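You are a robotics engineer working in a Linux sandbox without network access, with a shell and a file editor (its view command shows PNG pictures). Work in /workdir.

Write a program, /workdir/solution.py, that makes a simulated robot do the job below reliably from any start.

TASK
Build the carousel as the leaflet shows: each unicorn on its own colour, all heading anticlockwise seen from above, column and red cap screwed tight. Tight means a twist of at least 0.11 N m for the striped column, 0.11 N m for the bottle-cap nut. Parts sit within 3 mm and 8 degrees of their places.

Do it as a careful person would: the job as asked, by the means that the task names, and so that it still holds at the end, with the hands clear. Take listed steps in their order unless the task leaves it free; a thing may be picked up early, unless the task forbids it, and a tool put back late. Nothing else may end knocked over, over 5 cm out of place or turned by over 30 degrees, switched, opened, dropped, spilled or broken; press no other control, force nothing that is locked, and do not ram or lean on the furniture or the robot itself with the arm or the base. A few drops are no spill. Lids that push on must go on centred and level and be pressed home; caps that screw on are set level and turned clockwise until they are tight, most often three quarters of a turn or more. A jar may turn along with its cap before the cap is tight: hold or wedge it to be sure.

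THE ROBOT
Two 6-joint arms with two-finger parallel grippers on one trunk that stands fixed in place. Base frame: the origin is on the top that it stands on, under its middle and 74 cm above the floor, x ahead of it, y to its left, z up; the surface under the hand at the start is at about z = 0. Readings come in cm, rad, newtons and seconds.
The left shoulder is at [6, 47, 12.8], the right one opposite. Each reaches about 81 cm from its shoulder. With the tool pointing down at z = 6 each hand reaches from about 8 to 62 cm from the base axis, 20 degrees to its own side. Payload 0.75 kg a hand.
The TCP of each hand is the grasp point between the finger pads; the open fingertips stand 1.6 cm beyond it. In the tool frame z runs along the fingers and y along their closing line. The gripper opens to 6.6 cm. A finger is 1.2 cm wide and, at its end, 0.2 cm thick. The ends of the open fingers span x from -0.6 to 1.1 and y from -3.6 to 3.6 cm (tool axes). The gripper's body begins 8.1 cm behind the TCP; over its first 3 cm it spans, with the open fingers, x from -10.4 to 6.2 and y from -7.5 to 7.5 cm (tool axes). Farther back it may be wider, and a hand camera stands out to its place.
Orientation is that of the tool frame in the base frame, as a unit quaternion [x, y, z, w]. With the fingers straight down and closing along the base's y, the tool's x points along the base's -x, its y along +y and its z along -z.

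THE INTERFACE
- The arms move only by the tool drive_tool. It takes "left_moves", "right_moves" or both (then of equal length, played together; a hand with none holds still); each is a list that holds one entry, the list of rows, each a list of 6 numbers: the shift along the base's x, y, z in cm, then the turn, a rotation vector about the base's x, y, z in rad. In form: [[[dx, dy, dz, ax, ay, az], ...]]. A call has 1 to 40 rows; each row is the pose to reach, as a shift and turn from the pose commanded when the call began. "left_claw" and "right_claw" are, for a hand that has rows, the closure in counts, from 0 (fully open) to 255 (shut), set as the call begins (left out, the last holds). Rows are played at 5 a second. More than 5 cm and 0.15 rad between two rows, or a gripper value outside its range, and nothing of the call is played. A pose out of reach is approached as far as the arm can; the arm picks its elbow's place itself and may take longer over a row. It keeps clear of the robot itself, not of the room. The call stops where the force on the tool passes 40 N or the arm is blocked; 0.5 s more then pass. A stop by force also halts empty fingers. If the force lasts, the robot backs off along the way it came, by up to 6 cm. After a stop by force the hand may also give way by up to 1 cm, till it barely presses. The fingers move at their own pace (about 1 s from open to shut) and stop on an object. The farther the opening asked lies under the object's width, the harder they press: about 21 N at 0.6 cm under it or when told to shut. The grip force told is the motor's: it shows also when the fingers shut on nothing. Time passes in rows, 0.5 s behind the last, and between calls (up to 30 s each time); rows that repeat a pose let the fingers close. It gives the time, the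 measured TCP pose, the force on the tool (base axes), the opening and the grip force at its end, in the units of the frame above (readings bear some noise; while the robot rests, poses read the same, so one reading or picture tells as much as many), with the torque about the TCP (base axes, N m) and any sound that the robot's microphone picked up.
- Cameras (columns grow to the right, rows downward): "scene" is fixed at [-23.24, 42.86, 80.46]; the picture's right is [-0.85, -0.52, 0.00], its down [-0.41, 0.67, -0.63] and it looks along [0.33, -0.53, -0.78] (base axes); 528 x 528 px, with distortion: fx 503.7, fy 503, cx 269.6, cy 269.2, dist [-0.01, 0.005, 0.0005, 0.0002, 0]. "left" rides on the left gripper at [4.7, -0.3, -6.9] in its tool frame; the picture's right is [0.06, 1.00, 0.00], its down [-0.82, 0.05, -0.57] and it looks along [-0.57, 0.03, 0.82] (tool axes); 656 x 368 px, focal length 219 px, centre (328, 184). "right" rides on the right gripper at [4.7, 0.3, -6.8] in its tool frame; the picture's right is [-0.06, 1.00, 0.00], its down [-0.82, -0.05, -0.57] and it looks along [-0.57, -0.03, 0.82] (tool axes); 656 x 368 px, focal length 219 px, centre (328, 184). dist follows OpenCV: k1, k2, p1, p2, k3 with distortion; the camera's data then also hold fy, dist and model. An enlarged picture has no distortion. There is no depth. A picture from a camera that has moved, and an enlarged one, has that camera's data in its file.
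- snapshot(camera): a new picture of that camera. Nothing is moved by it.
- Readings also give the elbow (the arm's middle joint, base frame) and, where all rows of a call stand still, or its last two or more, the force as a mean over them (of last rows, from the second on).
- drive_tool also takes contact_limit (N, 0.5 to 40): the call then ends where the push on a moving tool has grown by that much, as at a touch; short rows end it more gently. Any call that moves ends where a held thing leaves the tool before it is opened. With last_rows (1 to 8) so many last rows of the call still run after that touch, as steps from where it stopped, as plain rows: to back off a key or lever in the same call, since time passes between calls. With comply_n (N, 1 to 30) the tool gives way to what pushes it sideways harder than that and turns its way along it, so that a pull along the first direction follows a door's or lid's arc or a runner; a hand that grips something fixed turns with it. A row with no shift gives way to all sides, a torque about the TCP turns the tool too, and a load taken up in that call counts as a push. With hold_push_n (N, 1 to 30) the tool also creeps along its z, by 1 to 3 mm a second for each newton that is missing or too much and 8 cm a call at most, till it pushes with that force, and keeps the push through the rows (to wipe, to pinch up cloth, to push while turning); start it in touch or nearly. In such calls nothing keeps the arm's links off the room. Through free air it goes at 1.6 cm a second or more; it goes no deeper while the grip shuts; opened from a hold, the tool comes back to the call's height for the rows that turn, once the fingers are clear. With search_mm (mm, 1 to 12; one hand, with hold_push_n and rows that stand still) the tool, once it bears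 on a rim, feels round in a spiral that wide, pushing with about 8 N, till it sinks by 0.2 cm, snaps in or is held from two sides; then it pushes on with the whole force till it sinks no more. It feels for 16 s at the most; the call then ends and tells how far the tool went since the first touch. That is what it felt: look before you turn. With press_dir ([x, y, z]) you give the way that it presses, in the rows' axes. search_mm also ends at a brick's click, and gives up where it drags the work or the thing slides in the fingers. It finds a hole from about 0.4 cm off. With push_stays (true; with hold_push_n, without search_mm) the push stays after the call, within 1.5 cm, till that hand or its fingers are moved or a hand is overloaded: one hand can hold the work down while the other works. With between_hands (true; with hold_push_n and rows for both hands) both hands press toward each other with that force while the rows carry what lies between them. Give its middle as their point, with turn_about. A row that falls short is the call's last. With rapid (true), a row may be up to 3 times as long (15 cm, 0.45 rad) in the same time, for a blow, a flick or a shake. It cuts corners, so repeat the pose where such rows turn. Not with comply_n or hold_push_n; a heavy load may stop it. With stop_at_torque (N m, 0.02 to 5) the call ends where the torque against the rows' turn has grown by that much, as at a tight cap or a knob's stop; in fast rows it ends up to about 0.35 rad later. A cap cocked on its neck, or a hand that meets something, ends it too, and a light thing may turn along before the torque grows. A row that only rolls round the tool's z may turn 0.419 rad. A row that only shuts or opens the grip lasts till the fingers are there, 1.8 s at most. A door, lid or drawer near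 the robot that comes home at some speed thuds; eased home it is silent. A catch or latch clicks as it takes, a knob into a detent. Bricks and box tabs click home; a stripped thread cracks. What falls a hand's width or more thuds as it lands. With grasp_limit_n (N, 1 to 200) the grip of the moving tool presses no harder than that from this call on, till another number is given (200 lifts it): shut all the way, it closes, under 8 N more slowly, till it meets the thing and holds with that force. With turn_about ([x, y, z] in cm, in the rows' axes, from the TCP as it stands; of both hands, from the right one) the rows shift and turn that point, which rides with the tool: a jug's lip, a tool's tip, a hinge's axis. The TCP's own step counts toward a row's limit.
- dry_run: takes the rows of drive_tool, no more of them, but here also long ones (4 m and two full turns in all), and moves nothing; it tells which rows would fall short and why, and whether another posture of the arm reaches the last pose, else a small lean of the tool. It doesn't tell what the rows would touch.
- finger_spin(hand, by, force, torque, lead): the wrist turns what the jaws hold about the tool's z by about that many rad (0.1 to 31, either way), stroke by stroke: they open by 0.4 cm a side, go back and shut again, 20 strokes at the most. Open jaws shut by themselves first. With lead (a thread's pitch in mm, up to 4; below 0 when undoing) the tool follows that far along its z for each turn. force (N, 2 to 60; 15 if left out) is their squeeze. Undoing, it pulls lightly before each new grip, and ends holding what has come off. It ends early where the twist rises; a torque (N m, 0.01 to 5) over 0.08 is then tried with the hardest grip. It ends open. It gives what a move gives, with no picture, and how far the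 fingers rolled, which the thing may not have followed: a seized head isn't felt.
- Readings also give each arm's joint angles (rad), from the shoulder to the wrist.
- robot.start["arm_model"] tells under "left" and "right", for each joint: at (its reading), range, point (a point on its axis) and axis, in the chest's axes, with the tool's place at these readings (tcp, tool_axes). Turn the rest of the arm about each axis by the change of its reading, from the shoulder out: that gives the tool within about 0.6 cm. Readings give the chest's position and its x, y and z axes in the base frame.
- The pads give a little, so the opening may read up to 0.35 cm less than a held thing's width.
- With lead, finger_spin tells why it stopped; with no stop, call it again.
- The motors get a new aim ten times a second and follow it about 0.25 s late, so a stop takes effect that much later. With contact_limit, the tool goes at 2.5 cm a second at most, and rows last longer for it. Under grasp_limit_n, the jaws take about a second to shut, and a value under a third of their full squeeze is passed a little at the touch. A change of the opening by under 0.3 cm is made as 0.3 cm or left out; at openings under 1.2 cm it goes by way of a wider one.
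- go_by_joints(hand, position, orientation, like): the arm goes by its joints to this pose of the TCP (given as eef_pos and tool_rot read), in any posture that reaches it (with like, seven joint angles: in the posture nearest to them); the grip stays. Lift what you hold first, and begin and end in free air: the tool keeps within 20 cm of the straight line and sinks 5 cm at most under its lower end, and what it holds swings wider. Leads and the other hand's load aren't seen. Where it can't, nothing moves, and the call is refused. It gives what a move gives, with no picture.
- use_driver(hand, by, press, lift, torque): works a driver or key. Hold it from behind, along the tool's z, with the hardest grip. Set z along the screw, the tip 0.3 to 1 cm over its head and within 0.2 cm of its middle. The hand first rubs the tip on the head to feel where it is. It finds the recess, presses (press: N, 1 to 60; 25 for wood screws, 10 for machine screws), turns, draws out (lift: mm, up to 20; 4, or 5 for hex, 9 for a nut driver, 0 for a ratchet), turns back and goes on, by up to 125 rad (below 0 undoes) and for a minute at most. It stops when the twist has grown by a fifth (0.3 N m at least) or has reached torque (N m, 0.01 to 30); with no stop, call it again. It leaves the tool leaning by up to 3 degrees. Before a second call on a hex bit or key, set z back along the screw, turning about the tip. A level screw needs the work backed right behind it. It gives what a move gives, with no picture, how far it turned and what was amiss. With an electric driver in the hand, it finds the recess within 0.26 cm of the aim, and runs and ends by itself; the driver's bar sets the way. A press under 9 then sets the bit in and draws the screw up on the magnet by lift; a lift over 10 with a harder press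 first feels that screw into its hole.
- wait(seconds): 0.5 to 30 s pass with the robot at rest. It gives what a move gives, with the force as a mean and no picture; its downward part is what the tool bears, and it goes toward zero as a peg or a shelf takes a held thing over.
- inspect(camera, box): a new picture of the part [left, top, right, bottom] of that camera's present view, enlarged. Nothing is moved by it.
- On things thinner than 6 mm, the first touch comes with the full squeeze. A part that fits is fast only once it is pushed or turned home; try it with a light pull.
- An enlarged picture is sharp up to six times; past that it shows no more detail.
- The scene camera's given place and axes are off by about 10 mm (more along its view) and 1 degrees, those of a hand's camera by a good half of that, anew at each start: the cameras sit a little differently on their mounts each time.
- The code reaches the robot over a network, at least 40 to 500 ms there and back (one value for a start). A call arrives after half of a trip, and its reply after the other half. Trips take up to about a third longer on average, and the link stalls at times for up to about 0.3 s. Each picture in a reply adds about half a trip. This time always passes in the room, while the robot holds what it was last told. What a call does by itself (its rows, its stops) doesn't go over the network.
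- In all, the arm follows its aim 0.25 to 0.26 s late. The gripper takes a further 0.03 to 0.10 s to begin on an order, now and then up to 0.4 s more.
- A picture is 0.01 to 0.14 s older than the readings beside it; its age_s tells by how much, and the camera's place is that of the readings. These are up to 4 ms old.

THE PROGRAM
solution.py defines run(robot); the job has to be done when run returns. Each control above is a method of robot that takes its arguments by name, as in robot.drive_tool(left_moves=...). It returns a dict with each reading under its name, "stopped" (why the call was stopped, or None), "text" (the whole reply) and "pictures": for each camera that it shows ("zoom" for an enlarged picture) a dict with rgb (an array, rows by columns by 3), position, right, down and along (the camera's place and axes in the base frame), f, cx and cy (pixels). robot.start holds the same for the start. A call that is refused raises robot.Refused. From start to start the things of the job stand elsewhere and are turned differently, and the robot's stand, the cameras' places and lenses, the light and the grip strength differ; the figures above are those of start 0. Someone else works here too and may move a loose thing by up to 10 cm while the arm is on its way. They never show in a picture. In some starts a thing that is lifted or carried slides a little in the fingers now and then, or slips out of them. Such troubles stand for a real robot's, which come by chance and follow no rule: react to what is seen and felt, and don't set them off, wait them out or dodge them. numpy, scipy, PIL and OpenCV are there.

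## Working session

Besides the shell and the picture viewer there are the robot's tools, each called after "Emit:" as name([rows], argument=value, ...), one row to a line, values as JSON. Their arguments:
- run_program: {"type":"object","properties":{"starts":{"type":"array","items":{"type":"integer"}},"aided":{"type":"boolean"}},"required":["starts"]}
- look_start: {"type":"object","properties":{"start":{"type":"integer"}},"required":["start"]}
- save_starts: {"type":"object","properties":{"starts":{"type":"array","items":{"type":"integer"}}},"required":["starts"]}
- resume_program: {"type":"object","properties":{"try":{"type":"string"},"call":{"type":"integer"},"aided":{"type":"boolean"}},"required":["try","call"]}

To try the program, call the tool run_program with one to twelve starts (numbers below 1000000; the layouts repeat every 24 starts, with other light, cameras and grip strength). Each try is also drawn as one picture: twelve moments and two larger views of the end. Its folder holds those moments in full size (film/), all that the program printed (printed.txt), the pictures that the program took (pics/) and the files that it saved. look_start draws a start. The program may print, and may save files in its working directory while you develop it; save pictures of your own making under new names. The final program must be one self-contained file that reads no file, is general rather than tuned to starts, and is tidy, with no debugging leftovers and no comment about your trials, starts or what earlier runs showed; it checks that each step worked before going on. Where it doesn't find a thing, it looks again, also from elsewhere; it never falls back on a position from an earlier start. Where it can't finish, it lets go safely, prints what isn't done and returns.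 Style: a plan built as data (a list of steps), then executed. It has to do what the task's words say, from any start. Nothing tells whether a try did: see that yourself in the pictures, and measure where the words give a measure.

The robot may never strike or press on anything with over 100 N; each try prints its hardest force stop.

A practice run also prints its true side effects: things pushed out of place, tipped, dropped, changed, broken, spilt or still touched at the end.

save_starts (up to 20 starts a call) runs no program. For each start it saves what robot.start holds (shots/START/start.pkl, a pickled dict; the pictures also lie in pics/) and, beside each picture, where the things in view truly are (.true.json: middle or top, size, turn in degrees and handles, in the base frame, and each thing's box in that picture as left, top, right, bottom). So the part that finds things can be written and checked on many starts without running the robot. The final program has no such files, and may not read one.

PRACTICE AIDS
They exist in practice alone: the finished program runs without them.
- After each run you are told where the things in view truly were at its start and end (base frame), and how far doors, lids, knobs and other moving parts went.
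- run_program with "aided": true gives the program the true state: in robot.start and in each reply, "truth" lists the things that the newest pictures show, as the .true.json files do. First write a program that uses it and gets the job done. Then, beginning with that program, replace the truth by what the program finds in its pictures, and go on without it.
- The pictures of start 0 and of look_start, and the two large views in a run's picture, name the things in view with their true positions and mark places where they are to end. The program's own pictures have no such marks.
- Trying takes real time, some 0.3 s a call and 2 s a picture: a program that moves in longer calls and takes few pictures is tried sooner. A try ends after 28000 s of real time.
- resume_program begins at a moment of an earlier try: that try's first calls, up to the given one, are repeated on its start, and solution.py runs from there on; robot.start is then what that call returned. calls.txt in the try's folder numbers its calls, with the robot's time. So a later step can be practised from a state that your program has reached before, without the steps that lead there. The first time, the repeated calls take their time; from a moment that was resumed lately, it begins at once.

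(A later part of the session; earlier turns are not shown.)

```bash
cd /workdir; ls s; wc -l s/*.py; ls runs | tail -15; for d in runs/092_start*; do echo "== $d"; grep -E "turn_round|STOPPED|see_lean|nudge" $d/log.txt | cut -c1-200 | head -40; done | head -220
```

```text
a_geo.py
b_vis.py
c_parts.py
d_arm.py
dev.py
e_cell.py
f_job.py
g_plan.py
mk.sh
old
res.py
res.sh
    97 s/a_geo.py
   249 s/b_vis.py
   349 s/c_parts.py
   376 s/d_arm.py
   201 s/dev.py
   263 s/e_cell.py
   599 s/f_job.py
    46 s/g_plan.py
     1 s/res.py
  2181 total
091_start212
091_start213
091_start214
092_start215
092_start216
092_start217
092_start218
092_start219
092_start220
092_start221
092_start222
092_start223
092_start224
092_start225
092_start226
== runs/092_start215
419 c186 STOPPED right ['carry_out', 'carry_out', 'screw', 'spin', 'command'] stopped in row 3 (right hand): the torque grew by the amount asked; the commanded pose is now the measured one F [-2.0, -2
787 c375 see_lean deck -3 pi [-4.6, 2.1] 2.6 ye [4.7, -0.0] 2.5 gr [-0.1, 4.9] 2.5 bl [0.1, 0.1] 0.4 pu [4.6, 0.0] 2.5 pi:5 ye:5 gr:5 bl:0 pu:5 
994 c480 STOPPED right ['carry_out', 'carry_out', 'screw', 'spin', 'command'] stopped in row 16 (right hand): the torque grew by the amount asked; the commanded pose is now the measured one F [-2.7, -
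1058 c515 see_lean deck -3 pi [4.7, -0.1] 2.5 ye [4.7, 0.0] 2.5 gr [-0.2, 0.1] 0.4 bl [0.1, 0.0] 0.4 pu [4.6, -0.0] 2.4 pi:5 ye:5 gr:0 bl:0 pu:5 
1078 c526 STOPPED right ['carry_out', 'carry_out', 'spin_round', 'turn_round', 'command'] stopped in row 3 (right hand): the torque grew by the amount asked; the commanded pose is now the measured one
1092 c534 turn_round base [16.02, -0.17, 0.0] yaw 105.0 tilt [-0.0, -0.2] TRUE [16.4, 0.2, 3.8] 96.0 0
1122 c545 see_lean deck -7 pi [4.7, -0.1] 2.5 ye [1.1, 0.1] 0.7 gr [-0.2, 0.1] 0.4 bl [0.0, 0.2] 0.4 pu [4.6, -0.0] 2.4 pi:5 ye:1 gr:0 bl:0 pu:5 
1166 c566 turn_round base [15.9, -0.03, -0.02] yaw 105.0 tilt [-0.0, -0.1] TRUE [16.4, 0.4, 3.8] 15.0 0
1200 c577 see_lean deck -87 pi [4.6, -0.1] 2.5 ye [4.4, -0.5] 2.4 gr [0.2, 0.6] 1.8 bl [0.6, 0.3] 0.7 pu [4.7, 0.0] 2.5 pi:5 ye:5 gr:0 bl:0 pu:5 
1238 c587 nudge left green unicorn
1263 c597 see_lean deck -87 pi [-4.7, -0.0] 2.4 ye [4.5, -0.1] 2.5 gr [-4.5, -3.4] 3.0 bl [-0.2, 0.1] 0.4 pu [4.7, 0.0] 2.4 pi:5 ye:5 gr:6 bl:0 pu:5 
1313 c607 nudge left green unicorn
1338 c617 see_lean deck -87 pi [-4.8, -0.0] 2.4 ye [4.5, -0.0] 2.5 gr [-4.5, 3.0] 2.8 bl [-0.2, 0.0] 0.4 pu [0.0, 0.0] 0.5 pi:5 ye:5 gr:6 bl:0 pu:0 
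1381 c627 nudge left green unicorn
1399 c638 STOPPED right ['carry_out', 'carry_out', 'spin_round', 'turn_round', 'command'] stopped in row 3 (right hand): the torque grew by the amount asked; the commanded pose is now the measured one
1414 c646 turn_round base [16.03, -0.07, 0.04] yaw 105.0 tilt [-0.8, -1.1] TRUE [16.4, 0.3, 3.8] 15.0 0
1445 c657 see_lean deck -88 pi [4.7, -0.0] 2.5 ye [4.7, 0.1] 2.5 gr [-4.5, 0.0] 2.4 bl [-0.3, 0.0] 0.4 pu [-0.0, 0.1] 0.5 pi:5 ye:5 gr:5 bl:0 pu:0 
== runs/092_start216
471 c191 STOPPED left ['carry_out', 'carry_out', 'screw', 'spin', 'command'] stopped in row 4 (left hand): the torque grew by the amount asked; the commanded pose is now the measured one F [2.6, -11.6
909 c390 see_lean deck -73 pi [-4.7, -0.0] 2.4 ye [-4.6, 4.0] 3.2 gr [-0.1, 4.7] 2.5 bl [0.1, 0.1] 0.5 pu [-4.6, 0.1] 2.4 pi:5 ye:6 gr:5 bl:0 pu:5 
1143 c493 STOPPED right ['carry_out', 'carry_out', 'screw', 'spin', 'command'] stopped in row 14 (right hand): the torque grew by the amount asked; the commanded pose is now the measured one F [1.3, 6
1207 c522 see_lean deck -73 pi [-4.8, -0.1] 2.4 ye [-4.8, -0.3] 2.4 gr [-0.1, 4.9] 2.5 bl [-4.8, -0.1] 2.4 pu [-4.7, 0.1] 2.4 pi:5 ye:5 gr:5 bl:5 pu:5 
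1234 c533 STOPPED right ['carry_out', 'carry_out', 'spin_round', 'turn_round', 'command'] stopped in row 4 (right hand): the torque grew by the amount asked; the commanded pose is now the measured one
1250 c541 turn_round base [16.7, -3.67, 0.06] yaw -120.0 tilt [0.0, -0.1] TRUE [17.2, -3.6, 3.8] 36.0 0
1282 c552 see_lean deck -78 pi [-4.8, -0.2] 2.4 ye [-4.7, -0.3] 2.4 gr [-0.0, 4.9] 2.5 bl [-4.8, -0.0] 2.4 pu [-4.7, 0.1] 2.4 pi:5 ye:5 gr:5 bl:5 pu:5 
1322 c562 nudge left green unicorn
1350 c572 see_lean deck -78 pi [-4.8, -0.2] 2.4 ye [-4.7, -0.2] 2.4 gr [0.1, 0.1] 0.5 bl [-4.7, -0.1] 2.4 pu [-4.7, 0.1] 2.4 pi:5 ye:5 gr:0 bl:5 pu:5 
1376 c583 STOPPED right ['carry_out', 'carry_out', 'spin_round', 'turn_round', 'command'] stopped in row 4 (right hand): the torque grew by the amount asked; the commanded pose is now the measured one
1393 c591 turn_round base [16.66, -3.76, 0.04] yaw -120.0 tilt [0.0, -0.0] TRUE [17.1, -3.6, 3.8] 30.0 0
1424 c602 see_lean deck -85 pi [-4.7, -0.2] 2.4 ye [-4.6, -0.2] 2.4 gr [0.1, 0.0] 0.4 bl [-4.7, -0.1] 2.4 pu [-4.7, 0.0] 2.4 pi:5 ye:5 gr:0 bl:5 pu:5 
1450 c613 STOPPED right ['carry_out', 'carry_out', 'spin_round', 'turn_round', 'command'] stopped in row 6 (right hand): the torque grew by the amount asked; the commanded pose is now the measured one
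1466 c621 turn_round base [16.59, -3.79, 0.06] yaw -120.0 tilt [0.0, -0.0] TRUE [17.0, -3.7, 3.8] 22.0 0
1497 c632 see_lean deck -92 pi [-4.8, -0.0] 2.4 ye [-4.6, -0.1] 2.4 gr [0.1, 0.0] 0.5 bl [-4.7, -0.0] 2.4 pu [-4.6, 0.0] 2.4 pi:5 ye:5 gr:0 bl:5 pu:5 
== runs/092_start217
452 c186 STOPPED left ['carry_out', 'carry_out', 'screw', 'spin', 'command'] stopped in row 3 (left hand): the torque grew by the amount asked; the commanded pose is now the measured one F [-0.4, -1.3
874 c385 see_lean deck 15 pi [-4.7, 0.1] 2.4 ye [4.7, 0.0] 2.5 gr [4.7, -0.1] 2.5 bl [0.1, 0.1] 0.5 pu [-0.0, 4.2] 2.1 pi:5 ye:5 gr:5 bl:0 pu:4 
1096 c505 STOPPED left ['carry_out', 'carry_out', 'screw', 'spin', 'command'] stopped in row 19 (left hand): the torque grew by the amount asked; the commanded pose is now the measured one F [0.6, 1.0
1140 c539 STOPPED left ['carry_out', 'carry_out', 'screw', 'spin', 'command'] stopped in row 14 (left hand): the torque grew by the amount asked; the commanded pose is now the measured one F [0.0, 2.2
1207 c570 see_lean deck 14 pi [-4.6, 0.1] 2.4 ye [4.7, 0.1] 2.5 gr [4.6, 0.0] 2.5 bl [0.1, 0.4] 0.4 pu [-0.1, 0.1] 0.4 pi:5 ye:5 gr:5 bl:0 pu:0 
1229 c581 STOPPED left ['carry_out', 'carry_out', 'spin_round', 'turn_round', 'command'] stopped in row 3 (left hand): the torque grew by the amount asked; the commanded pose is now the measured one F
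1244 c589 turn_round base [16.11, 3.47, -0.0] yaw -105.0 tilt [0.0, 0.1] TRUE [16.6, 3.5, 3.8] -77.0 0
1273 c599 see_lean deck 11 pi [-4.6, -0.0] 2.4 ye [4.8, -0.0] 2.5 gr [4.7, 0.0] 2.5 bl [0.0, 0.0] 0.5 pu [-0.0, -0.1] 0.5 pi:5 ye:5 gr:5 bl:0 pu:0 
1317 c618 turn_round base [16.2, 3.56, 0.03] yaw -105.0 tilt [0.0, -0.0] TRUE [16.8, 3.5, 3.8] -158.0 0
1351 c628 see_lean deck -70 pi [-4.8, -0.0] 2.4 ye [4.8, -0.1] 2.5 gr [4.6, 0.0] 2.5 bl [-0.1, -0.1] 0.5 pu [0.0, 0.0] 0.5 pi:5 ye:5 gr:5 bl:0 pu:0 
1393 c646 turn_round base [16.31, 3.63, 0.04] yaw -105.0 tilt [0.1, 0.1] TRUE [16.9, 3.6, 3.8] 122.0 0
1424 c656 see_lean deck -150 pi [-4.7, 0.1] 2.4 ye [-0.5, -0.1] 0.6 gr [4.7, -0.2] 2.5 bl [0.5, 0.1] 0.4 pu [-0.3, -0.2] 0.4 pi:5 ye:0 gr:5 bl:0 pu:0 
== runs/092_start218
459 c197 STOPPED left ['carry_out', 'carry_out', 'screw', 'spin', 'command'] stopped in row 5 (left hand): the torque grew by the amount asked; the commanded pose is now the measured one F [-3.2, 10.6
858 c398 see_lean deck -78 pi [-0.0, 0.0] 0.4 ye [-4.7, -0.1] 2.4 gr [4.8, 0.1] 2.5 bl [-0.2, 0.2] 0.6 pu [0.0, 4.9] 2.6 pi:0 ye:5 gr:5 bl:0 pu:5 
1090 c514 STOPPED left ['carry_out', 'carry_out', 'screw', 'spin', 'command'] stopped in row 2 (left hand): the torque grew by the amount asked; the commanded pose is now the measured one F [-1.5, 11.
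1152 c544 see_lean deck -78 pi [-0.0, -0.1] 0.4 ye [-4.8, -0.2] 2.4 gr [4.8, 0.0] 2.6 bl [-0.1, -0.0] 0.4 pu [0.0, 0.1] 0.4 pi:0 ye:5 gr:5 bl:0 pu:0 
1176 c555 STOPPED left ['carry_out', 'carry_out', 'spin_round', 'turn_round', 'command'] stopped in row 3 (left hand): the torque grew by the amount asked; the commanded pose is now the measured one F
1191 c563 turn_round base [19.17, 0.73, 0.06] yaw 45.0 tilt [-0.1, -0.1] TRUE [19.1, 0.5, 3.8] -88.0 0
1219 c573 see_lean deck -80 pi [-0.1, -0.0] 0.4 ye [-4.6, -0.2] 2.4 gr [4.7, -0.0] 2.5 bl [-0.1, -0.0] 0.4 pu [0.1, 0.1] 0.5 pi:0 ye:5 gr:5 bl:0 pu:0 
1251 c587 STOPPED right ['carry_out', 'carry_out', 'spin_round', 'turn_round', 'command'] stopped in row 8 (right hand): the torque grew by the amount asked; the commanded pose is now the measured one
1266 c595 turn_round base [19.57, 0.31, 0.05] yaw 45.0 tilt [0.0, 0.1] TRUE [19.5, 0.4, 3.8] -103.0 0
1295 c606 see_lean deck -95 pi [-4.8, 0.0] 2.4 ye [-4.7, -0.0] 2.4 gr [4.7, -0.0] 2.5 bl [4.6, -0.0] 2.5 pu [1.0, 0.5] 0.9 pi:5 ye:5 gr:5 bl:5 pu:1 
1316 c617 STOPPED right ['carry_out', 'carry_out', 'spin_round', 'turn_round', 'command'] stopped in row 3 (right hand): the torque grew by the amount asked; the commanded pose is now the measured one
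1332 c625 turn_round base [19.47, 0.19, 0.05] yaw 45.0 tilt [0.0, 0.0] TRUE [19.4, 0.3, 3.8] -106.0 0
1362 c636 see_lean deck -98 pi [4.6, -0.0] 2.5 ye [-4.8, -0.2] 2.4 gr [4.8, -0.1] 2.5 bl [4.6, -0.0] 2.5 pu [-0.6, 1.2] 0.5 pi:5 ye:5 gr:5 bl:5 pu:1 
== runs/092_start219
439 c195 STOPPED left ['carry_out', 'carry_out', 'screw', 'spin', 'command'] stopped in row 3 (left hand): the torque grew by the amount asked; the commanded pose is now the measured one F [-3.0, 11.6
814 c382 see_lean deck -178 pi [-1.1, 0.1] 0.5 ye [0.2, -0.0] 0.5 gr [-4.7, -0.3] 2.4 bl [0.1, 0.0] 0.5 pu [0.1, 4.7] 2.5 pi:1 ye:0 gr:5 bl:0 pu:5 
1036 c493 STOPPED right ['carry_out', 'carry_out', 'screw', 'spin', 'command'] stopped in row 16 (right hand): the torque grew by the amount asked; the commanded pose is now the measured one F [-1.0, 
1096 c523 see_lean deck -178 pi [0.0, 4.8] 2.5 ye [0.1, 4.7] 2.5 gr [-0.1, -0.1] 0.5 bl [0.0, -0.0] 0.6 pu [-0.0, -0.0] 0.5 pi:5 ye:5 gr:0 bl:0 pu:0 
1119 c535 STOPPED right ['carry_out', 'carry_out', 'spin_round', 'turn_round', 'command'] stopped in row 4 (right hand): the torque grew by the amount asked; the commanded pose is now the measured one
1134 c543 turn_round base [15.48, -1.61, -0.01] yaw 120.0 tilt [-0.1, -0.1] TRUE [15.6, -1.7, 3.8] 171.0 0
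1164 c554 see_lean deck 173 pi [-0.1, 4.8] 2.5 ye [0.0, 4.9] 2.5 gr [-4.8, -0.1] 2.4 bl [-0.6, -0.0] 0.4 pu [-0.2, 0.0] 0.4 pi:5 ye:5 gr:5 bl:0 pu:0 
1202 c564 nudge right yellow unicorn
1234 c574 see_lean deck 173 pi [-0.0, 4.8] 2.5 ye [4.8, 0.0] 2.5 gr [-4.7, -0.2] 2.4 bl [-0.5, -0.0] 0.4 pu [-0.2, 0.0] 0.5 pi:5 ye:5 gr:5 bl:0 pu:0 
1271 c584 nudge right pink unicorn
1302 c594 see_lean deck 173 pi [-0.1, -0.0] 0.5 ye [4.7, 0.0] 2.5 gr [-4.6, -0.4] 2.4 bl [-0.1, -0.1] 0.5 pu [-0.1, 0.0] 0.5 pi:0 ye:5 gr:5 bl:0 pu:0 
1324 c606 STOPPED right ['carry_out', 'carry_out', 'spin_round', 'turn_round', 'command'] stopped in row 3 (right hand): the torque grew by the amount asked; the commanded pose is now the measured one
1339 c614 turn_round base [15.52, -1.63, -0.02] yaw 120.0 tilt [-0.1, -0.1] TRUE [15.6, -1.7, 3.8] 171.0 0
1370 c625 see_lean deck 173 pi [-0.1, 0.0] 0.5 ye [4.7, 0.0] 2.5 gr [-4.7, -0.2] 2.4 bl [-0.1, -0.0] 0.5 pu [-0.1, 0.1] 0.5 pi:0 ye:5 gr:5 bl:0 pu:0 
1394 c637 STOPPED right ['carry_out', 'carry_out', 'spin_round', 'turn_round', 'command'] stopped in row 7 (right hand): the torque grew by the amount asked; the commanded pose is now the measured one
1408 c645 turn_round base [15.39, -1.66, -0.03] yaw 120.0 tilt [-0.1, -0.0] TRUE [15.5, -1.7, 3.8] 157.0 0
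1438 c656 see_lean deck 159 pi [-4.8, -0.0] 2.4 ye [4.8, 0.1] 2.5 gr [-4.7, -0.1] 2.4 bl [-4.7, -0.1] 2.4 pu [0.1, 0.0] 0.5 pi:5 ye:5 gr:5 bl:5 pu:0 
== runs/092_start220
468 c191 STOPPED left ['carry_out', 'carry_out', 'screw', 'spin', 'command'] stopped in row 4 (left hand): the torque grew by the amount asked; the commanded pose is now the measured one F [4.2, -10.6
936 c396 see_lean deck -149 pi [4.8, -0.0] 2.5 ye [-0.5, -0.2] 0.4 gr [0.0, 4.7] 2.4 bl [0.1, 0.1] 0.4 pu [-4.7, 2.7] 2.9 pi:5 ye:1 gr:5 bl:0 pu:5 
1194 c525 STOPPED right ['carry_out', 'carry_out', 'screw', 'spin', 'command'] stopped in row 9 (right hand): the torque grew by the amount asked; the commanded pose is now the measured one F [1.0, 6.
1277 c572 see_lean deck -148 pi [4.7, -0.0] 2.4 ye [4.6, 0.0] 2.5 gr [0.0, 4.7] 2.4 bl [0.0, 0.0] 0.5 pu [-4.8, -0.0] 2.4 pi:5 ye:5 gr:5 bl:0 pu:5 
1307 c586 STOPPED right ['carry_out', 'carry_out', 'spin_round', 'turn_round', 'command'] stopped in row 7 (right hand): the torque grew by the amount asked; the commanded pose is now the measured one
1323 c594 turn_round base [20.07, -2.28, 0.01] yaw -60.0 tilt [-0.4, 0.1] TRUE [20.0, -2.3, 3.8] -24.0 0
1355 c605 see_lean deck -159 pi [4.8, 0.1] 2.4 ye [4.6, 0.0] 2.5 gr [-0.0, 4.8] 2.4 bl [-0.0, 0.1] 0.4 pu [-4.8, 0.0] 2.4 pi:5 ye:5 gr:5 bl:0 pu:5 
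1403 c624 turn_round base [20.03, -2.33, 0.03] yaw -60.0 tilt [-0.4, 0.2] TRUE [19.9, -2.4, 3.8] -104.0 0
1443 c635 see_lean deck 120 pi [4.8, -0.0] 2.6 ye [4.7, 0.0] 2.4 gr [-0.1, 4.8] 2.5 bl [-1.8, -0.2] 1.1 pu [-4.6, -0.2] 2.4 pi:5 ye:5 gr:5 bl:2 pu:5 
1483 c645 nudge right green unicorn
1511 c655 see_lean deck 120 pi [4.6, -0.0] 2.5 ye [4.7, 0.1] 2.5 gr [-0.1, 2.9] 1.4 bl [-3.8, -0.1] 2.0 pu [-4.6, 0.1] 2.4 pi:5 ye:5 gr:3 bl:4 pu:5 
1550 c664 nudge right green unicorn
1578 c674 see_lean deck 120 pi [4.6, -0.1] 2.5 ye [4.7, 0.1] 2.4 gr [0.0, -0.0] 0.4 bl [-4.2, -0.1] 2.2 pu [-4.6, 0.2] 2.4 pi:5 ye:5 gr:0 bl:4 pu:5 
1604 c685 STOPPED right ['carry_out', 'carry_out', 'spin_round', 'turn_round', 'command'] stopped in row 14 (right hand): the torque grew by the amount asked; the commanded pose is now the measured on
1619 c692 turn_round base [19.97, -2.29, 0.02] yaw -60.0 tilt [-0.4, 0.0] TRUE [19.8, -2.4, 3.8] -138.0 0
1653 c703 see_lean deck 86 pi [4.7, 0.0] 2.5 ye [4.6, 0.0] 2.4 gr [0.1, 0.0] 0.4 bl [-4.7, -0.2] 2.4 pu [-4.7, -0.0] 2.4 pi:5 ye:5 gr:0 bl:5 pu:5 
== runs/092_start221
428 c192 STOPPED left ['carry_out', 'carry_out', 'screw', 'spin', 'command'] stopped in row 3 (left hand): the torque grew by the amount asked; the commanded pose is now the measured one F [1.7, -4.9,
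797 c368 see_lean deck -73 pi [-4.8, -0.0] 2.3 ye [4.7, -0.2] 2.4 gr [0.0, 4.7] 2.5 bl [-0.1, 0.3] 0.3 pu [-4.7, 0.0] 2.4 pi:5 ye:5 gr:5 bl:0 pu:5 
1010 c473 STOPPED right ['carry_out', 'carry_out', 'screw', 'spin', 'command'] stopped in row 3 (right hand): the torque grew by the amount asked; the commanded pose is now the measured one F [-0.7, 0
1067 c504 see_lean deck -73 pi [-4.9, -0.1] 2.4 ye [4.7, -0.1] 2.5 gr [-0.0, 4.8] 2.5 bl [-0.1, 0.0] 0.3 pu [-4.7, 0.0] 2.4 pi:5 ye:5 gr:5 bl:0 pu:5 
1108 c522 turn_round base [20.32, -2.17, 0.03] yaw -60.0 tilt [-0.2, 0.1] TRUE [20.4, -2.4, 3.8] -121.0 0
1145 c533 see_lean deck -153 pi [-4.6, 0.1] 2.4 ye [4.5, 2.9] 2.9 gr [-0.1, 4.6] 2.4 bl [-0.4, 0.0] 0.5 pu [-4.6, -0.1] 2.4 pi:5 ye:5 gr:5 bl:0 pu:5 
1188 c543 nudge right yellow unicorn
1219 c553 see_lean deck -153 pi [-4.6, 0.1] 2.4 ye [4.6, 0.1] 2.5 gr [-0.1, 4.7] 2.4 bl [0.0, 0.1] 0.4 pu [-4.7, -0.1] 2.4 pi:5 ye:5 gr:5 bl:0 pu:5 
1269 c575 turn_round base [20.24, -2.11, 0.02] yaw -60.0 tilt [-0.3, 0.1] TRUE [20.2, -2.4, 3.8] 158.0 0
1302 c586 see_lean deck 127 pi [-4.8, 0.0] 2.4 ye [4.8, 0.1] 2.5 gr [0.8, 0.5] 0.8 bl [0.0, -0.1] 0.4 pu [-4.6, 0.1] 2.4 pi:5 ye:5 gr:1 bl:0 pu:5 
1346 c605 turn_round base [20.28, -2.14, 0.03] yaw -60.0 tilt [-0.3, -0.0] TRUE [20.2, -2.4, 3.8] 78.0 0
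1378 c616 see_lean deck 46 pi [-4.5, 0.1] 2.4 ye [-4.7, -0.2] 2.4 gr [0.0, 4.8] 2.4 bl [4.6, 1.1] 2.5 pu [2.2, -0.2] 1.5 pi:5 ye:5 gr:5 bl:5 pu:2 
1417 c626 nudge right green unicorn
1442 c636 see_lean deck 46 pi [-4.6, 0.1] 2.4 ye [4.6, -0.1] 2.5 gr [0.0, 0.6] 0.3 bl [-4.7, -0.0] 2.4 pu [4.7, -0.2] 2.5 pi:5 ye:5 gr:1 bl:5 pu:5 
== runs/092_start222
466 c199 STOPPED left ['carry_out', 'carry_out', 'screw', 'spin', 'command'] stopped in row 3 (left hand): the torque grew by the amount asked; the commanded pose is now the measured one F [-0.5, 2.3,
882 c387 see_lean deck 132 pi [4.5, 0.1] 2.5 ye [0.2, 0.2] 0.3 gr [-0.1, 0.4] 0.4 bl [-0.2, -0.5] 0.7 pu [-0.2, 0.1] 0.6 pi:5 ye:0 gr:0 bl:0 pu:0 
1106 c491 STOPPED right ['carry_out', 'carry_out', 'screw', 'spin', 'command'] stopped in row 3 (right hand): the torque grew by the amount asked; the commanded pose is now the measured one F [-1.2, -
1169 c522 see_lean deck 131 pi [4.7, -0.1] 2.5 ye [0.1, 0.1] 0.3 gr [-0.1, -0.1] 0.5 bl [0.0, -0.2] 0.5 pu [0.0, 0.1] 0.4 pi:5 ye:0 gr:0 bl:0 pu:0 
1202 c536 STOPPED right ['carry_out', 'carry_out', 'spin_round', 'turn_round', 'command'] stopped in row 7 (right hand): the torque grew by the amount asked; the commanded pose is now the measured one
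1218 c544 turn_round base [19.31, -2.45, 0.05] yaw -105.0 tilt [0.1, -0.1] TRUE [18.8, -2.5, 3.8] 16.0 0
1250 c555 see_lean deck 123 pi [4.5, 0.0] 2.6 ye [4.8, 0.0] 2.5 gr [0.1, -0.1] 0.6 bl [4.6, -0.4] 2.5 pu [-0.0, 4.8] 2.5 pi:5 ye:5 gr:0 bl:5 pu:5 
1292 c566 nudge left purple unicorn
1320 c576 see_lean deck 123 pi [4.5, 0.0] 2.5 ye [4.8, 0.0] 2.5 gr [-0.1, -0.1] 0.5 bl [4.6, -0.3] 2.5 pu [0.0, 0.2] 0.4 pi:5 ye:5 gr:0 bl:5 pu:0 
1348 c588 STOPPED right ['carry_out', 'carry_out', 'spin_round', 'turn_round', 'command'] stopped in row 3 (right hand): the torque grew by the amount asked; the commanded pose is now the measured one
1364 c596 turn_round base [19.19, -2.58, 0.04] yaw -105.0 tilt [0.1, -0.0] TRUE [18.7, -2.5, 3.8] 18.0 0
1396 c607 see_lean deck 125 pi [4.6, -0.0] 2.6 ye [4.8, 0.0] 2.5 gr [0.0, -0.2] 0.6 bl [4.5, -0.3] 2.5 pu [-0.1, -0.1] 0.5 pi:5 ye:5 gr:0 bl:5 pu:0 
1423 c619 STOPPED right ['carry_out', 'carry_out', 'spin_round', 'turn_round', 'command'] stopped in row 3 (right hand): the torque grew by the amount asked; the commanded pose is now the measured one
1438 c627 turn_round base [19.26, -2.58, 0.08] yaw -105.0 tilt [0.0, -0.2] TRUE [18.7, -2.6, 3.8] 19.0 0
1471 c638 see_lean deck 126 pi [4.5, 0.1] 2.5 ye [4.7, 0.0] 2.5 gr [0.1, -0.1] 0.6 bl [4.5, -0.2] 2.5 pu [0.1, 0.2] 0.4 pi:5 ye:5 gr:0 bl:5 pu:0 
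== runs/092_start223
478 c198 STOPPED left ['carry_out', 'carry_out', 'screw', 'spin', 'command'] stopped in row 3 (left hand): the torque grew by the amount asked; the commanded pose is now the measured one F [3.0, -8.9,
917 c409 see_lean deck -132 pi [0.1, 0.1] 0.4 ye [1.1, -0.1] 0.8 gr [-4.7, 0.1] 2.4 bl [-0.0, 0.0] 0.4 pu [-0.0, 0.5] 0.4 pi:0 ye:1 gr:5 bl:0 pu:0 
1148 c515 STOPPED left ['carry_out', 'carry_out', 'screw', 'spin', 'command'] stopped in row 19 (left hand): the torque grew by the amount asked; the commanded pose is now the measured one F [1.4, -6.
1195 c550 STOPPED left ['carry_out', 'carry_out', 'screw', 'spin', 'command'] stopped in row 14 (left hand): the torque grew by the amount asked; the commanded pose is now the measured one F [1.3, -7.
1262 c580 see_lean deck -132 pi [0.2, 0.1] 0.4 ye [-0.1, -0.0] 0.4 gr [-4.6, 0.1] 2.4 bl [0.2, 0.0] 0.4 pu [-0.0, 0.1] 0.4 pi:0 ye:0 gr:5 bl:0 pu:0 
1306 c599 turn_round base [18.04, 0.51, 0.04] yaw -135.0 tilt [0.3, -0.1] TRUE [17.4, 0.3, 3.8] -152.0 0
1336 c609 see_lean deck 149 pi [0.4, -0.0] 0.5 ye [0.1, 3.0] 1.7 gr [-4.8, 0.0] 2.4 bl [0.1, -0.0] 0.3 pu [4.7, 0.1] 2.5 pi:0 ye:3 gr:5 bl:0 pu:5 
1373 c619 nudge right yellow unicorn
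1402 c629 see_lean deck 149 pi [-0.1, -0.0] 0.4 ye [0.0, -0.4] 0.5 gr [-4.8, -0.0] 2.4 bl [0.0, -0.1] 0.4 pu [4.6, 0.0] 2.5 pi:0 ye:0 gr:5 bl:0 pu:5 
1432 c643 STOPPED right ['carry_out', 'carry_out', 'spin_round', 'turn_round', 'command'] stopped in row 3 (right hand): the torque grew by the amount asked; the commanded pose is now the measured one
1448 c651 turn_round base [17.88, 0.15, 0.03] yaw -135.0 tilt [-0.4, 0.1] TRUE [17.4, 0.2, 3.8] -154.0 0
1481 c662 see_lean deck 147 pi [-0.1, 0.0] 0.4 ye [0.0, -0.0] 0.4 gr [-4.8, 0.0] 2.4 bl [0.0, -0.1] 0.3 pu [4.7, 0.1] 2.5 pi:0 ye:0 gr:5 bl:0 pu:5 
1505 c674 STOPPED left ['carry_out', 'carry_out', 'spin_round', 'turn_round', 'command'] stopped in row 3 (left hand): the torque grew by the amount asked; the commanded pose is now the measured one F
1520 c682 turn_round base [18.04, 0.59, 0.01] yaw -135.0 tilt [0.3, -0.1] TRUE [17.4, 0.3, 3.8] -157.0 0
1556 c692 see_lean deck 144 pi [-0.1, -0.0] 0.4 ye [0.0, 0.1] 0.4 gr [-4.8, -0.0] 2.4 bl [0.1, -0.1] 0.3 pu [4.7, 0.0] 2.5 pi:0 ye:0 gr:5 bl:0 pu:5 
== runs/092_start224
484 c212 STOPPED left ['carry_out', 'carry_out', 'screw', 'spin', 'command'] stopped in row 3 (left hand): the torque grew by the amount asked; the commanded pose is now the measured one F [4.6, -22.2
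905 c411 see_lean deck 92 pi [4.6, 4.8] 3.4 ye [4.6, 1.4] 2.6 gr [-4.5, -0.1] 2.3 bl [4.6, -0.1] 2.5 pu [4.6, 4.8] 3.4 pi:7 ye:5 gr:5 bl:5 pu:7 
1134 c520 STOPPED right ['carry_out', 'carry_out', 'screw', 'spin', 'command'] stopped in row 12 (right hand): the torque grew by the amount asked; the commanded pose is now the measured one F [0.2, 1
1211 c566 see_lean deck 93 pi [4.8, 0.0] 2.6 ye [4.7, -0.2] 2.5 gr [-4.6, 0.0] 2.3 bl [4.6, -0.1] 2.6 pu [4.6, 4.7] 3.4 pi:5 ye:5 gr:5 bl:5 pu:7 
1250 c576 nudge left purple unicorn
1276 c586 see_lean deck 93 pi [4.7, -0.0] 2.5 ye [4.6, -0.0] 2.5 gr [-4.6, -0.0] 2.3 bl [4.6, -0.2] 2.6 pu [4.7, 0.0] 2.5 pi:5 ye:5 gr:5 bl:5 pu:5 
1316 c604 turn_round base [16.84, -5.87, 0.06] yaw 60.0 tilt [-0.2, -0.1] TRUE [17.0, -5.8, 3.8] 112.0 0
1345 c615 see_lean deck 13 pi [4.8, 0.0] 2.5 ye [4.8, 0.0] 2.5 gr [-4.7, -0.1] 2.4 bl [4.8, 0.0] 2.6 pu [4.4, 0.0] 2.6 pi:5 ye:5 gr:5 bl:5 pu:5 
1375 c626 STOPPED right ['carry_out', 'carry_out', 'spin_round', 'turn_round', 'command'] stopped in row 24 (right hand): the torque grew by the amount asked; the commanded pose is now the measured on
1387 c633 turn_round base [16.77, -5.91, 0.09] yaw 60.0 tilt [-0.3, -0.1] TRUE [16.9, -5.7, 3.8] 46.0 0
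1424 c644 see_lean deck -54 pi [4.6, -0.2] 2.6 ye [4.6, 0.1] 2.5 gr [-4.4, 0.2] 2.3 bl [4.7, -0.2] 2.5 pu [4.7, -0.1] 2.6 pi:5 ye:5 gr:5 bl:5 pu:5 
1452 c656 STOPPED right ['carry_out', 'carry_out', 'spin_round', 'turn_round', 'command'] stopped in row 14 (right hand): the torque grew by the amount asked; the commanded pose is now the measured on
1466 c663 turn_round base [16.5, -5.95, 0.1] yaw 60.0 tilt [-0.3, -0.1] TRUE [16.7, -5.8, 3.8] 15.0 0
1497 c674 see_lean deck -85 pi [4.5, -0.1] 2.6 ye [0.3, 0.0] 0.4 gr [-4.6, 0.1] 2.4 bl [4.5, 0.0] 2.5 pu [4.7, 0.1] 2.5 pi:5 ye:0 gr:5 bl:5 pu:5 
== runs/092_start225
508 c193 STOPPED left ['carry_out', 'carry_out', 'screw', 'spin', 'command'] stopped in row 5 (left hand): the torque grew by the amount asked; the commanded pose is now the measured one F [0.5, -5.2,
980 c394 see_lean deck -165 pi [0.0, 0.0] 0.2 ye [0.0, 4.7] 2.4 gr [-0.0, 3.1] 1.8 bl [4.8, 0.1] 2.5 pu [-0.1, -0.1] 0.5 pi:0 ye:5 gr:3 bl:5 pu:0 
1222 c491 STOPPED right ['carry_out', 'carry_out', 'screw', 'spin', 'command'] stopped in row 16 (right hand): the torque grew by the amount asked; the commanded pose is now the measured one F [-0.1, 
1293 c521 see_lean deck -165 pi [-0.0, 0.0] 0.3 ye [-0.0, 4.8] 2.5 gr [0.1, 4.6] 2.4 bl [4.8, 0.0] 2.5 pu [-0.1, -0.0] 0.5 pi:0 ye:5 gr:5 bl:5 pu:0 
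1346 c542 turn_round base [20.14, -2.77, -0.06] yaw -60.0 tilt [-0.3, -0.0] TRUE [19.6, -3.0, 3.8] 60.0 0
1381 c553 see_lean deck 114 pi [-0.1, 0.0] 0.4 ye [-0.0, 4.8] 2.4 gr [-0.2, 4.7] 2.4 bl [4.6, -0.1] 2.5 pu [0.1, 0.1] 0.5 pi:0 ye:5 gr:5 bl:5 pu:0 
1420 c563 nudge right yellow unicorn
1450 c573 see_lean deck 114 pi [-0.0, -0.0] 0.4 ye [-0.0, -0.0] 0.5 gr [-0.1, 4.8] 2.4 bl [4.6, -0.1] 2.5 pu [0.1, 0.0] 0.5 pi:0 ye:0 gr:5 bl:5 pu:0 
1490 c583 nudge right green unicorn
1520 c593 see_lean deck 115 pi [-0.0, -0.0] 0.4 ye [-0.0, 0.0] 0.5 gr [-0.1, 4.8] 2.5 bl [4.7, 0.0] 2.5 pu [0.1, 0.0] 0.5 pi:0 ye:0 gr:5 bl:5 pu:0 
1557 c603 nudge right green unicorn
1607 c624 turn_round base [20.28, -2.81, -0.02] yaw -60.0 tilt [-0.3, -0.0] TRUE [19.7, -3.0, 3.8] -20.0 0
1644 c635 see_lean deck 34 pi [0.0, 0.2] 0.4 ye [0.4, 0.0] 0.5 gr [-0.0, 4.8] 2.5 bl [4.8, -0.0] 2.5 pu [-0.1, -0.1] 0.5 pi:0 ye:0 gr:5 bl:5 pu:0 
1684 c645 nudge right green unicorn
1713 c655 see_lean deck 34 pi [-0.0, 0.1] 0.4 ye [-0.1, 0.0] 0.5 gr [-0.0, -0.0] 0.4 bl [4.8, -0.0] 2.5 pu [-0.1, -0.1] 0.5 pi:0 ye:0 gr:0 bl:5 pu:0 
1737 c666 STOPPED right ['carry_out', 'carry_out', 'spin_round', 'turn_round', 'command'] stopped in row 4 (right hand): the torque grew by the amount asked; the commanded pose is now the measured one
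1754 c674 turn_round base [20.25, -2.79, -0.02] yaw -60.0 tilt [-0.3, -0.1] TRUE [19.6, -3.0, 3.8] -23.0 0
1792 c685 see_lean deck 32 pi [0.3, 0.1] 0.5 ye [0.1, 0.0] 0.5 gr [-1.0, -0.1] 0.8 bl [4.8, 0.0] 2.5 pu [-0.0, -0.1] 0.5 pi:0 ye:0 gr:1 bl:5 pu:0 
== runs/092_start226
429 c190 STOPPED left ['carry_out', 'carry_out', 'screw', 'spin', 'command'] stopped in row 4 (left hand): the torque grew by the amount asked; the commanded pose is now the measured one F [4.5, -16.4
833 c390 see_lean deck -137 pi [0.1, 0.1] 0.4 ye [-0.1, -0.1] 0.6 gr [-0.0, -0.0] 0.3 bl [4.7, -0.1] 2.5 pu [-0.1, 0.0] 0.6 pi:0 ye:0 gr:0 bl:5 pu:0 
1047 c513 STOPPED right ['carry_out', 'carry_out', 'screw', 'spin', 'command'] stopped in row 16 (right hand): the torque grew by the amount asked; the commanded pose is now the measured one F [-4.2, 
1112 c545 see_lean deck -138 pi [4.8, 0.1] 2.5 ye [-4.7, -0.1] 2.4 gr [-0.1, -0.2] 0.3 bl [4.5, 4.7] 3.4 pu [4.7, 4.7] 3.4 pi:5 ye:5 gr:0 bl:7 pu:7 
1150 c555 nudge left blue unicorn
1176 c565 see_lean deck -138 pi [4.8, 0.0] 2.5 ye [-4.7, -0.1] 2.4 gr [-0.0, -0.1] 0.3 bl [4.6, 0.0] 2.5 pu [4.7, 4.7] 3.4 pi:5 ye:5 gr:0 bl:5 pu:7 
1217 c583 turn_round base [21.45, -2.57, 0.09] yaw 75.0 tilt [-0.1, -0.4] TRUE [21.2, -2.2, 3.8] 101.0 0
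1248 c594 see_lean deck 141 pi [4.6, 0.0] 2.5 ye [-4.6, 0.0] 2.4 gr [0.7, -0.1] 0.6 bl [4.7, -0.1] 2.5 pu [4.7, 4.8] 3.4 pi:5 ye:5 gr:1 bl:5 pu:7 
1286 c604 nudge left purple unicorn
1312 c614 see_lean deck 141 pi [4.6, -0.0] 2.5 ye [-0.0, 0.0] 0.4 gr [-0.1, -0.1] 0.3 bl [4.6, -0.2] 2.5 pu [4.8, 0.1] 2.5 pi:5 ye:0 gr:0 bl:5 pu:5 
1353 c632 turn_round base [21.2, -2.46, 0.03] yaw 75.0 tilt [-0.1, -0.3] TRUE [21.0, -2.0, 3.8] 21.0 0
1386 c643 see_lean deck 62 pi [4.8, 0.1] 2.5 ye [0.8, 0.0] 0.8 gr [0.3, 0.1] 0.5 bl [4.6, -0.0] 2.5 pu [4.6, -0.1] 2.5 pi:5 ye:1 gr:0 bl:5 pu:5 
1408 c654 STOPPED right ['carry_out', 'carry_out', 'spin_round', 'turn_round', 'command'] stopped in row 3 (right hand): the torque grew by the amount asked; the commanded pose is now the measured one
1423 c662 turn_round base [21.24, -2.47, 0.1] yaw 75.0 tilt [-0.2, -0.3] TRUE [21.0, -2.1, 3.8] 21.0 0
1457 c673 see_lean deck 61 pi [4.9, 0.1] 2.5 ye [0.1, 0.1] 0.5 gr [0.0, 0.1] 0.4 bl [4.6, -0.0] 2.5 pu [4.6, -0.1] 2.5 pi:5 ye:0 gr:0 bl:5 pu:5 
1480 c684 STOPPED right ['carry_out', 'carry_out', 'spin_round', 'turn_round', 'command'] stopped in row 10 (right hand): the torque grew by the amount asked; the commanded pose is now the measured on
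1494 c692 turn_round base [21.17, -2.5, 0.06] yaw 75.0 tilt [-0.1, -0.3] TRUE [21.0, -2.1, 3.8] -2.0 0
1529 c703 see_lean deck 38 pi [4.7, -0.0] 2.5 ye [-0.0, 0.0] 0.4 gr [-0.1, -0.1] 0.4 bl [4.6, -0.0] 2.5 pu [4.6, -0.3] 2.5 pi:5 ye:0 gr:0 bl:5 pu:5 
```

```bash
cd /workdir; cat s/mk.sh; cat s/res.sh; cat w/x_stress.py; grep -n "def turn_round" -A45 s/*.py | head -120
```

```text
#!/bin/sh
cd /workdir/s; cat [a-z]_*.py "$@" > ../solution.py; python3 -m py_compile ../solution.py
#!/bin/sh
# res.sh RUN CALL exp.py
cd /workdir/s; python3 - "$1" "$2" <<'PY'
import pickle,sys,base64
D=pickle.load(open(f'/workdir/runs/{sys.argv[1]}/shots.pkl','rb')); n=int(sys.argv[2])
open('res.py','w').write('RES = %r\n'%base64.b64encode(pickle.dumps((D['start'],D['states'][n],n))))
PY
./mk.sh dev.py res.py $3


def spin_round(self, parts):
    self.part = self.deck
    self.turn_round()
def all_up(self, parts):
    self.part = self.deck
    for _ in range(3):
        self.see_lean(parts)
        prod = self.choose_prod([part for part in parts if abs(self.offset(part)[0]) > .11])
        if prod is None:
            return
        self.nudge(*prod)
PLAN[11] = ('look only', Job.see_lean, UNICORNS)
PLAN[16:16] = [('spin', spin_round, UNICORNS), ('all up', all_up, UNICORNS)] * 3
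s/f_job.py:457:    def turn_round(self):
s/f_job.py-458-        """Turns the finished carousel on the table by its cap, the way that keeps the cap tight."""
s/f_job.py-459-        arm = self.take_to_screw(self.cap)
s/f_job.py-460-        arm.command(arm.circling(self.cap.place * [1, 1, 0], np.arange(0, 1.45, .05), 0), stop_at_torque=TIGHT)
s/f_job.py-461-        arm.relax()
s/f_job.py-462-        self.release(arm)
s/f_job.py-463-        self.rest(arm)
s/f_job.py-464-        self.cap.T = self.seat(self.cap)
s/f_job.py-465-        self.locate(arm)
s/f_job.py-466-
s/f_job.py-467-    def set_down(self, arm):
s/f_job.py-468-        """Puts the load back where it was taken from."""
s/f_job.py-469-        part = arm.load
s/f_job.py-470-        self.travel(arm, raised(self.origin, 3) @ inv(arm.grip))
s/f_job.py-471-        arm.settle(raised(self.origin, 2) @ inv(arm.grip))
s/f_job.py-472-        arm.slide(self.origin @ inv(arm.grip), .3)
s/f_job.py-473-        self.release(arm)
s/f_job.py-474-        part.T = self.origin
s/f_job.py-475-
s/f_job.py-476-    # ------------------------------------------------------------ steps
s/f_job.py-477-
s/f_job.py-478-    def holder(self):
s/f_job.py-479-        return next((arm for arm in self.arms if arm.load), None)
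s/f_job.py-480-
s/f_job.py-481-    def put_on(self, parts):
s/f_job.py-482-        """Takes the best placed of these parts to its seat, or goes on with that."""
s/f_job.py-483-        if self.part not in self.built:
s/f_job.py-484-            waiting, arm = [part for part in parts if part not in self.built], self.holder()
s/f_job.py-485-            if arm is None:
s/f_job.py-486-                choice = self.choose(waiting)
s/f_job.py-487-                if choice[0] < 0:
s/f_job.py-488-                    if not self.set_aside(waiting, choice[0] + 1.5) and waiting[0].flat:
s/f_job.py-489-                        self.bring_slot_round(waiting, choice[0] + 1.5)
s/f_job.py-490-                    choice = self.choose(waiting)
s/f_job.py-491-                _, arm, self.part, grasp = choice
s/f_job.py-492-                if arm is None:
s/f_job.py-493-                    self.part = waiting[0]
s/f_job.py-494-                    raise Trouble(f'no hand can get at the {self.part.name}')
s/f_job.py-495-                self.pick(arm, self.part, grasp)
s/f_job.py-496-            turn = self.bring(arm)
s/f_job.py-497-            self.insert(arm, turn)
s/f_job.py-498-            self.built.append(self.part)
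s/f_job.py-499-            if len(waiting) > 1:
s/f_job.py-500-                self.turn_deck(arm, self.deck_marks([part for part in waiting if part is not self.part]))
s/f_job.py-501-                if self.height(self.part) > .9:
s/f_job.py-502-                    self.built.pop()
```

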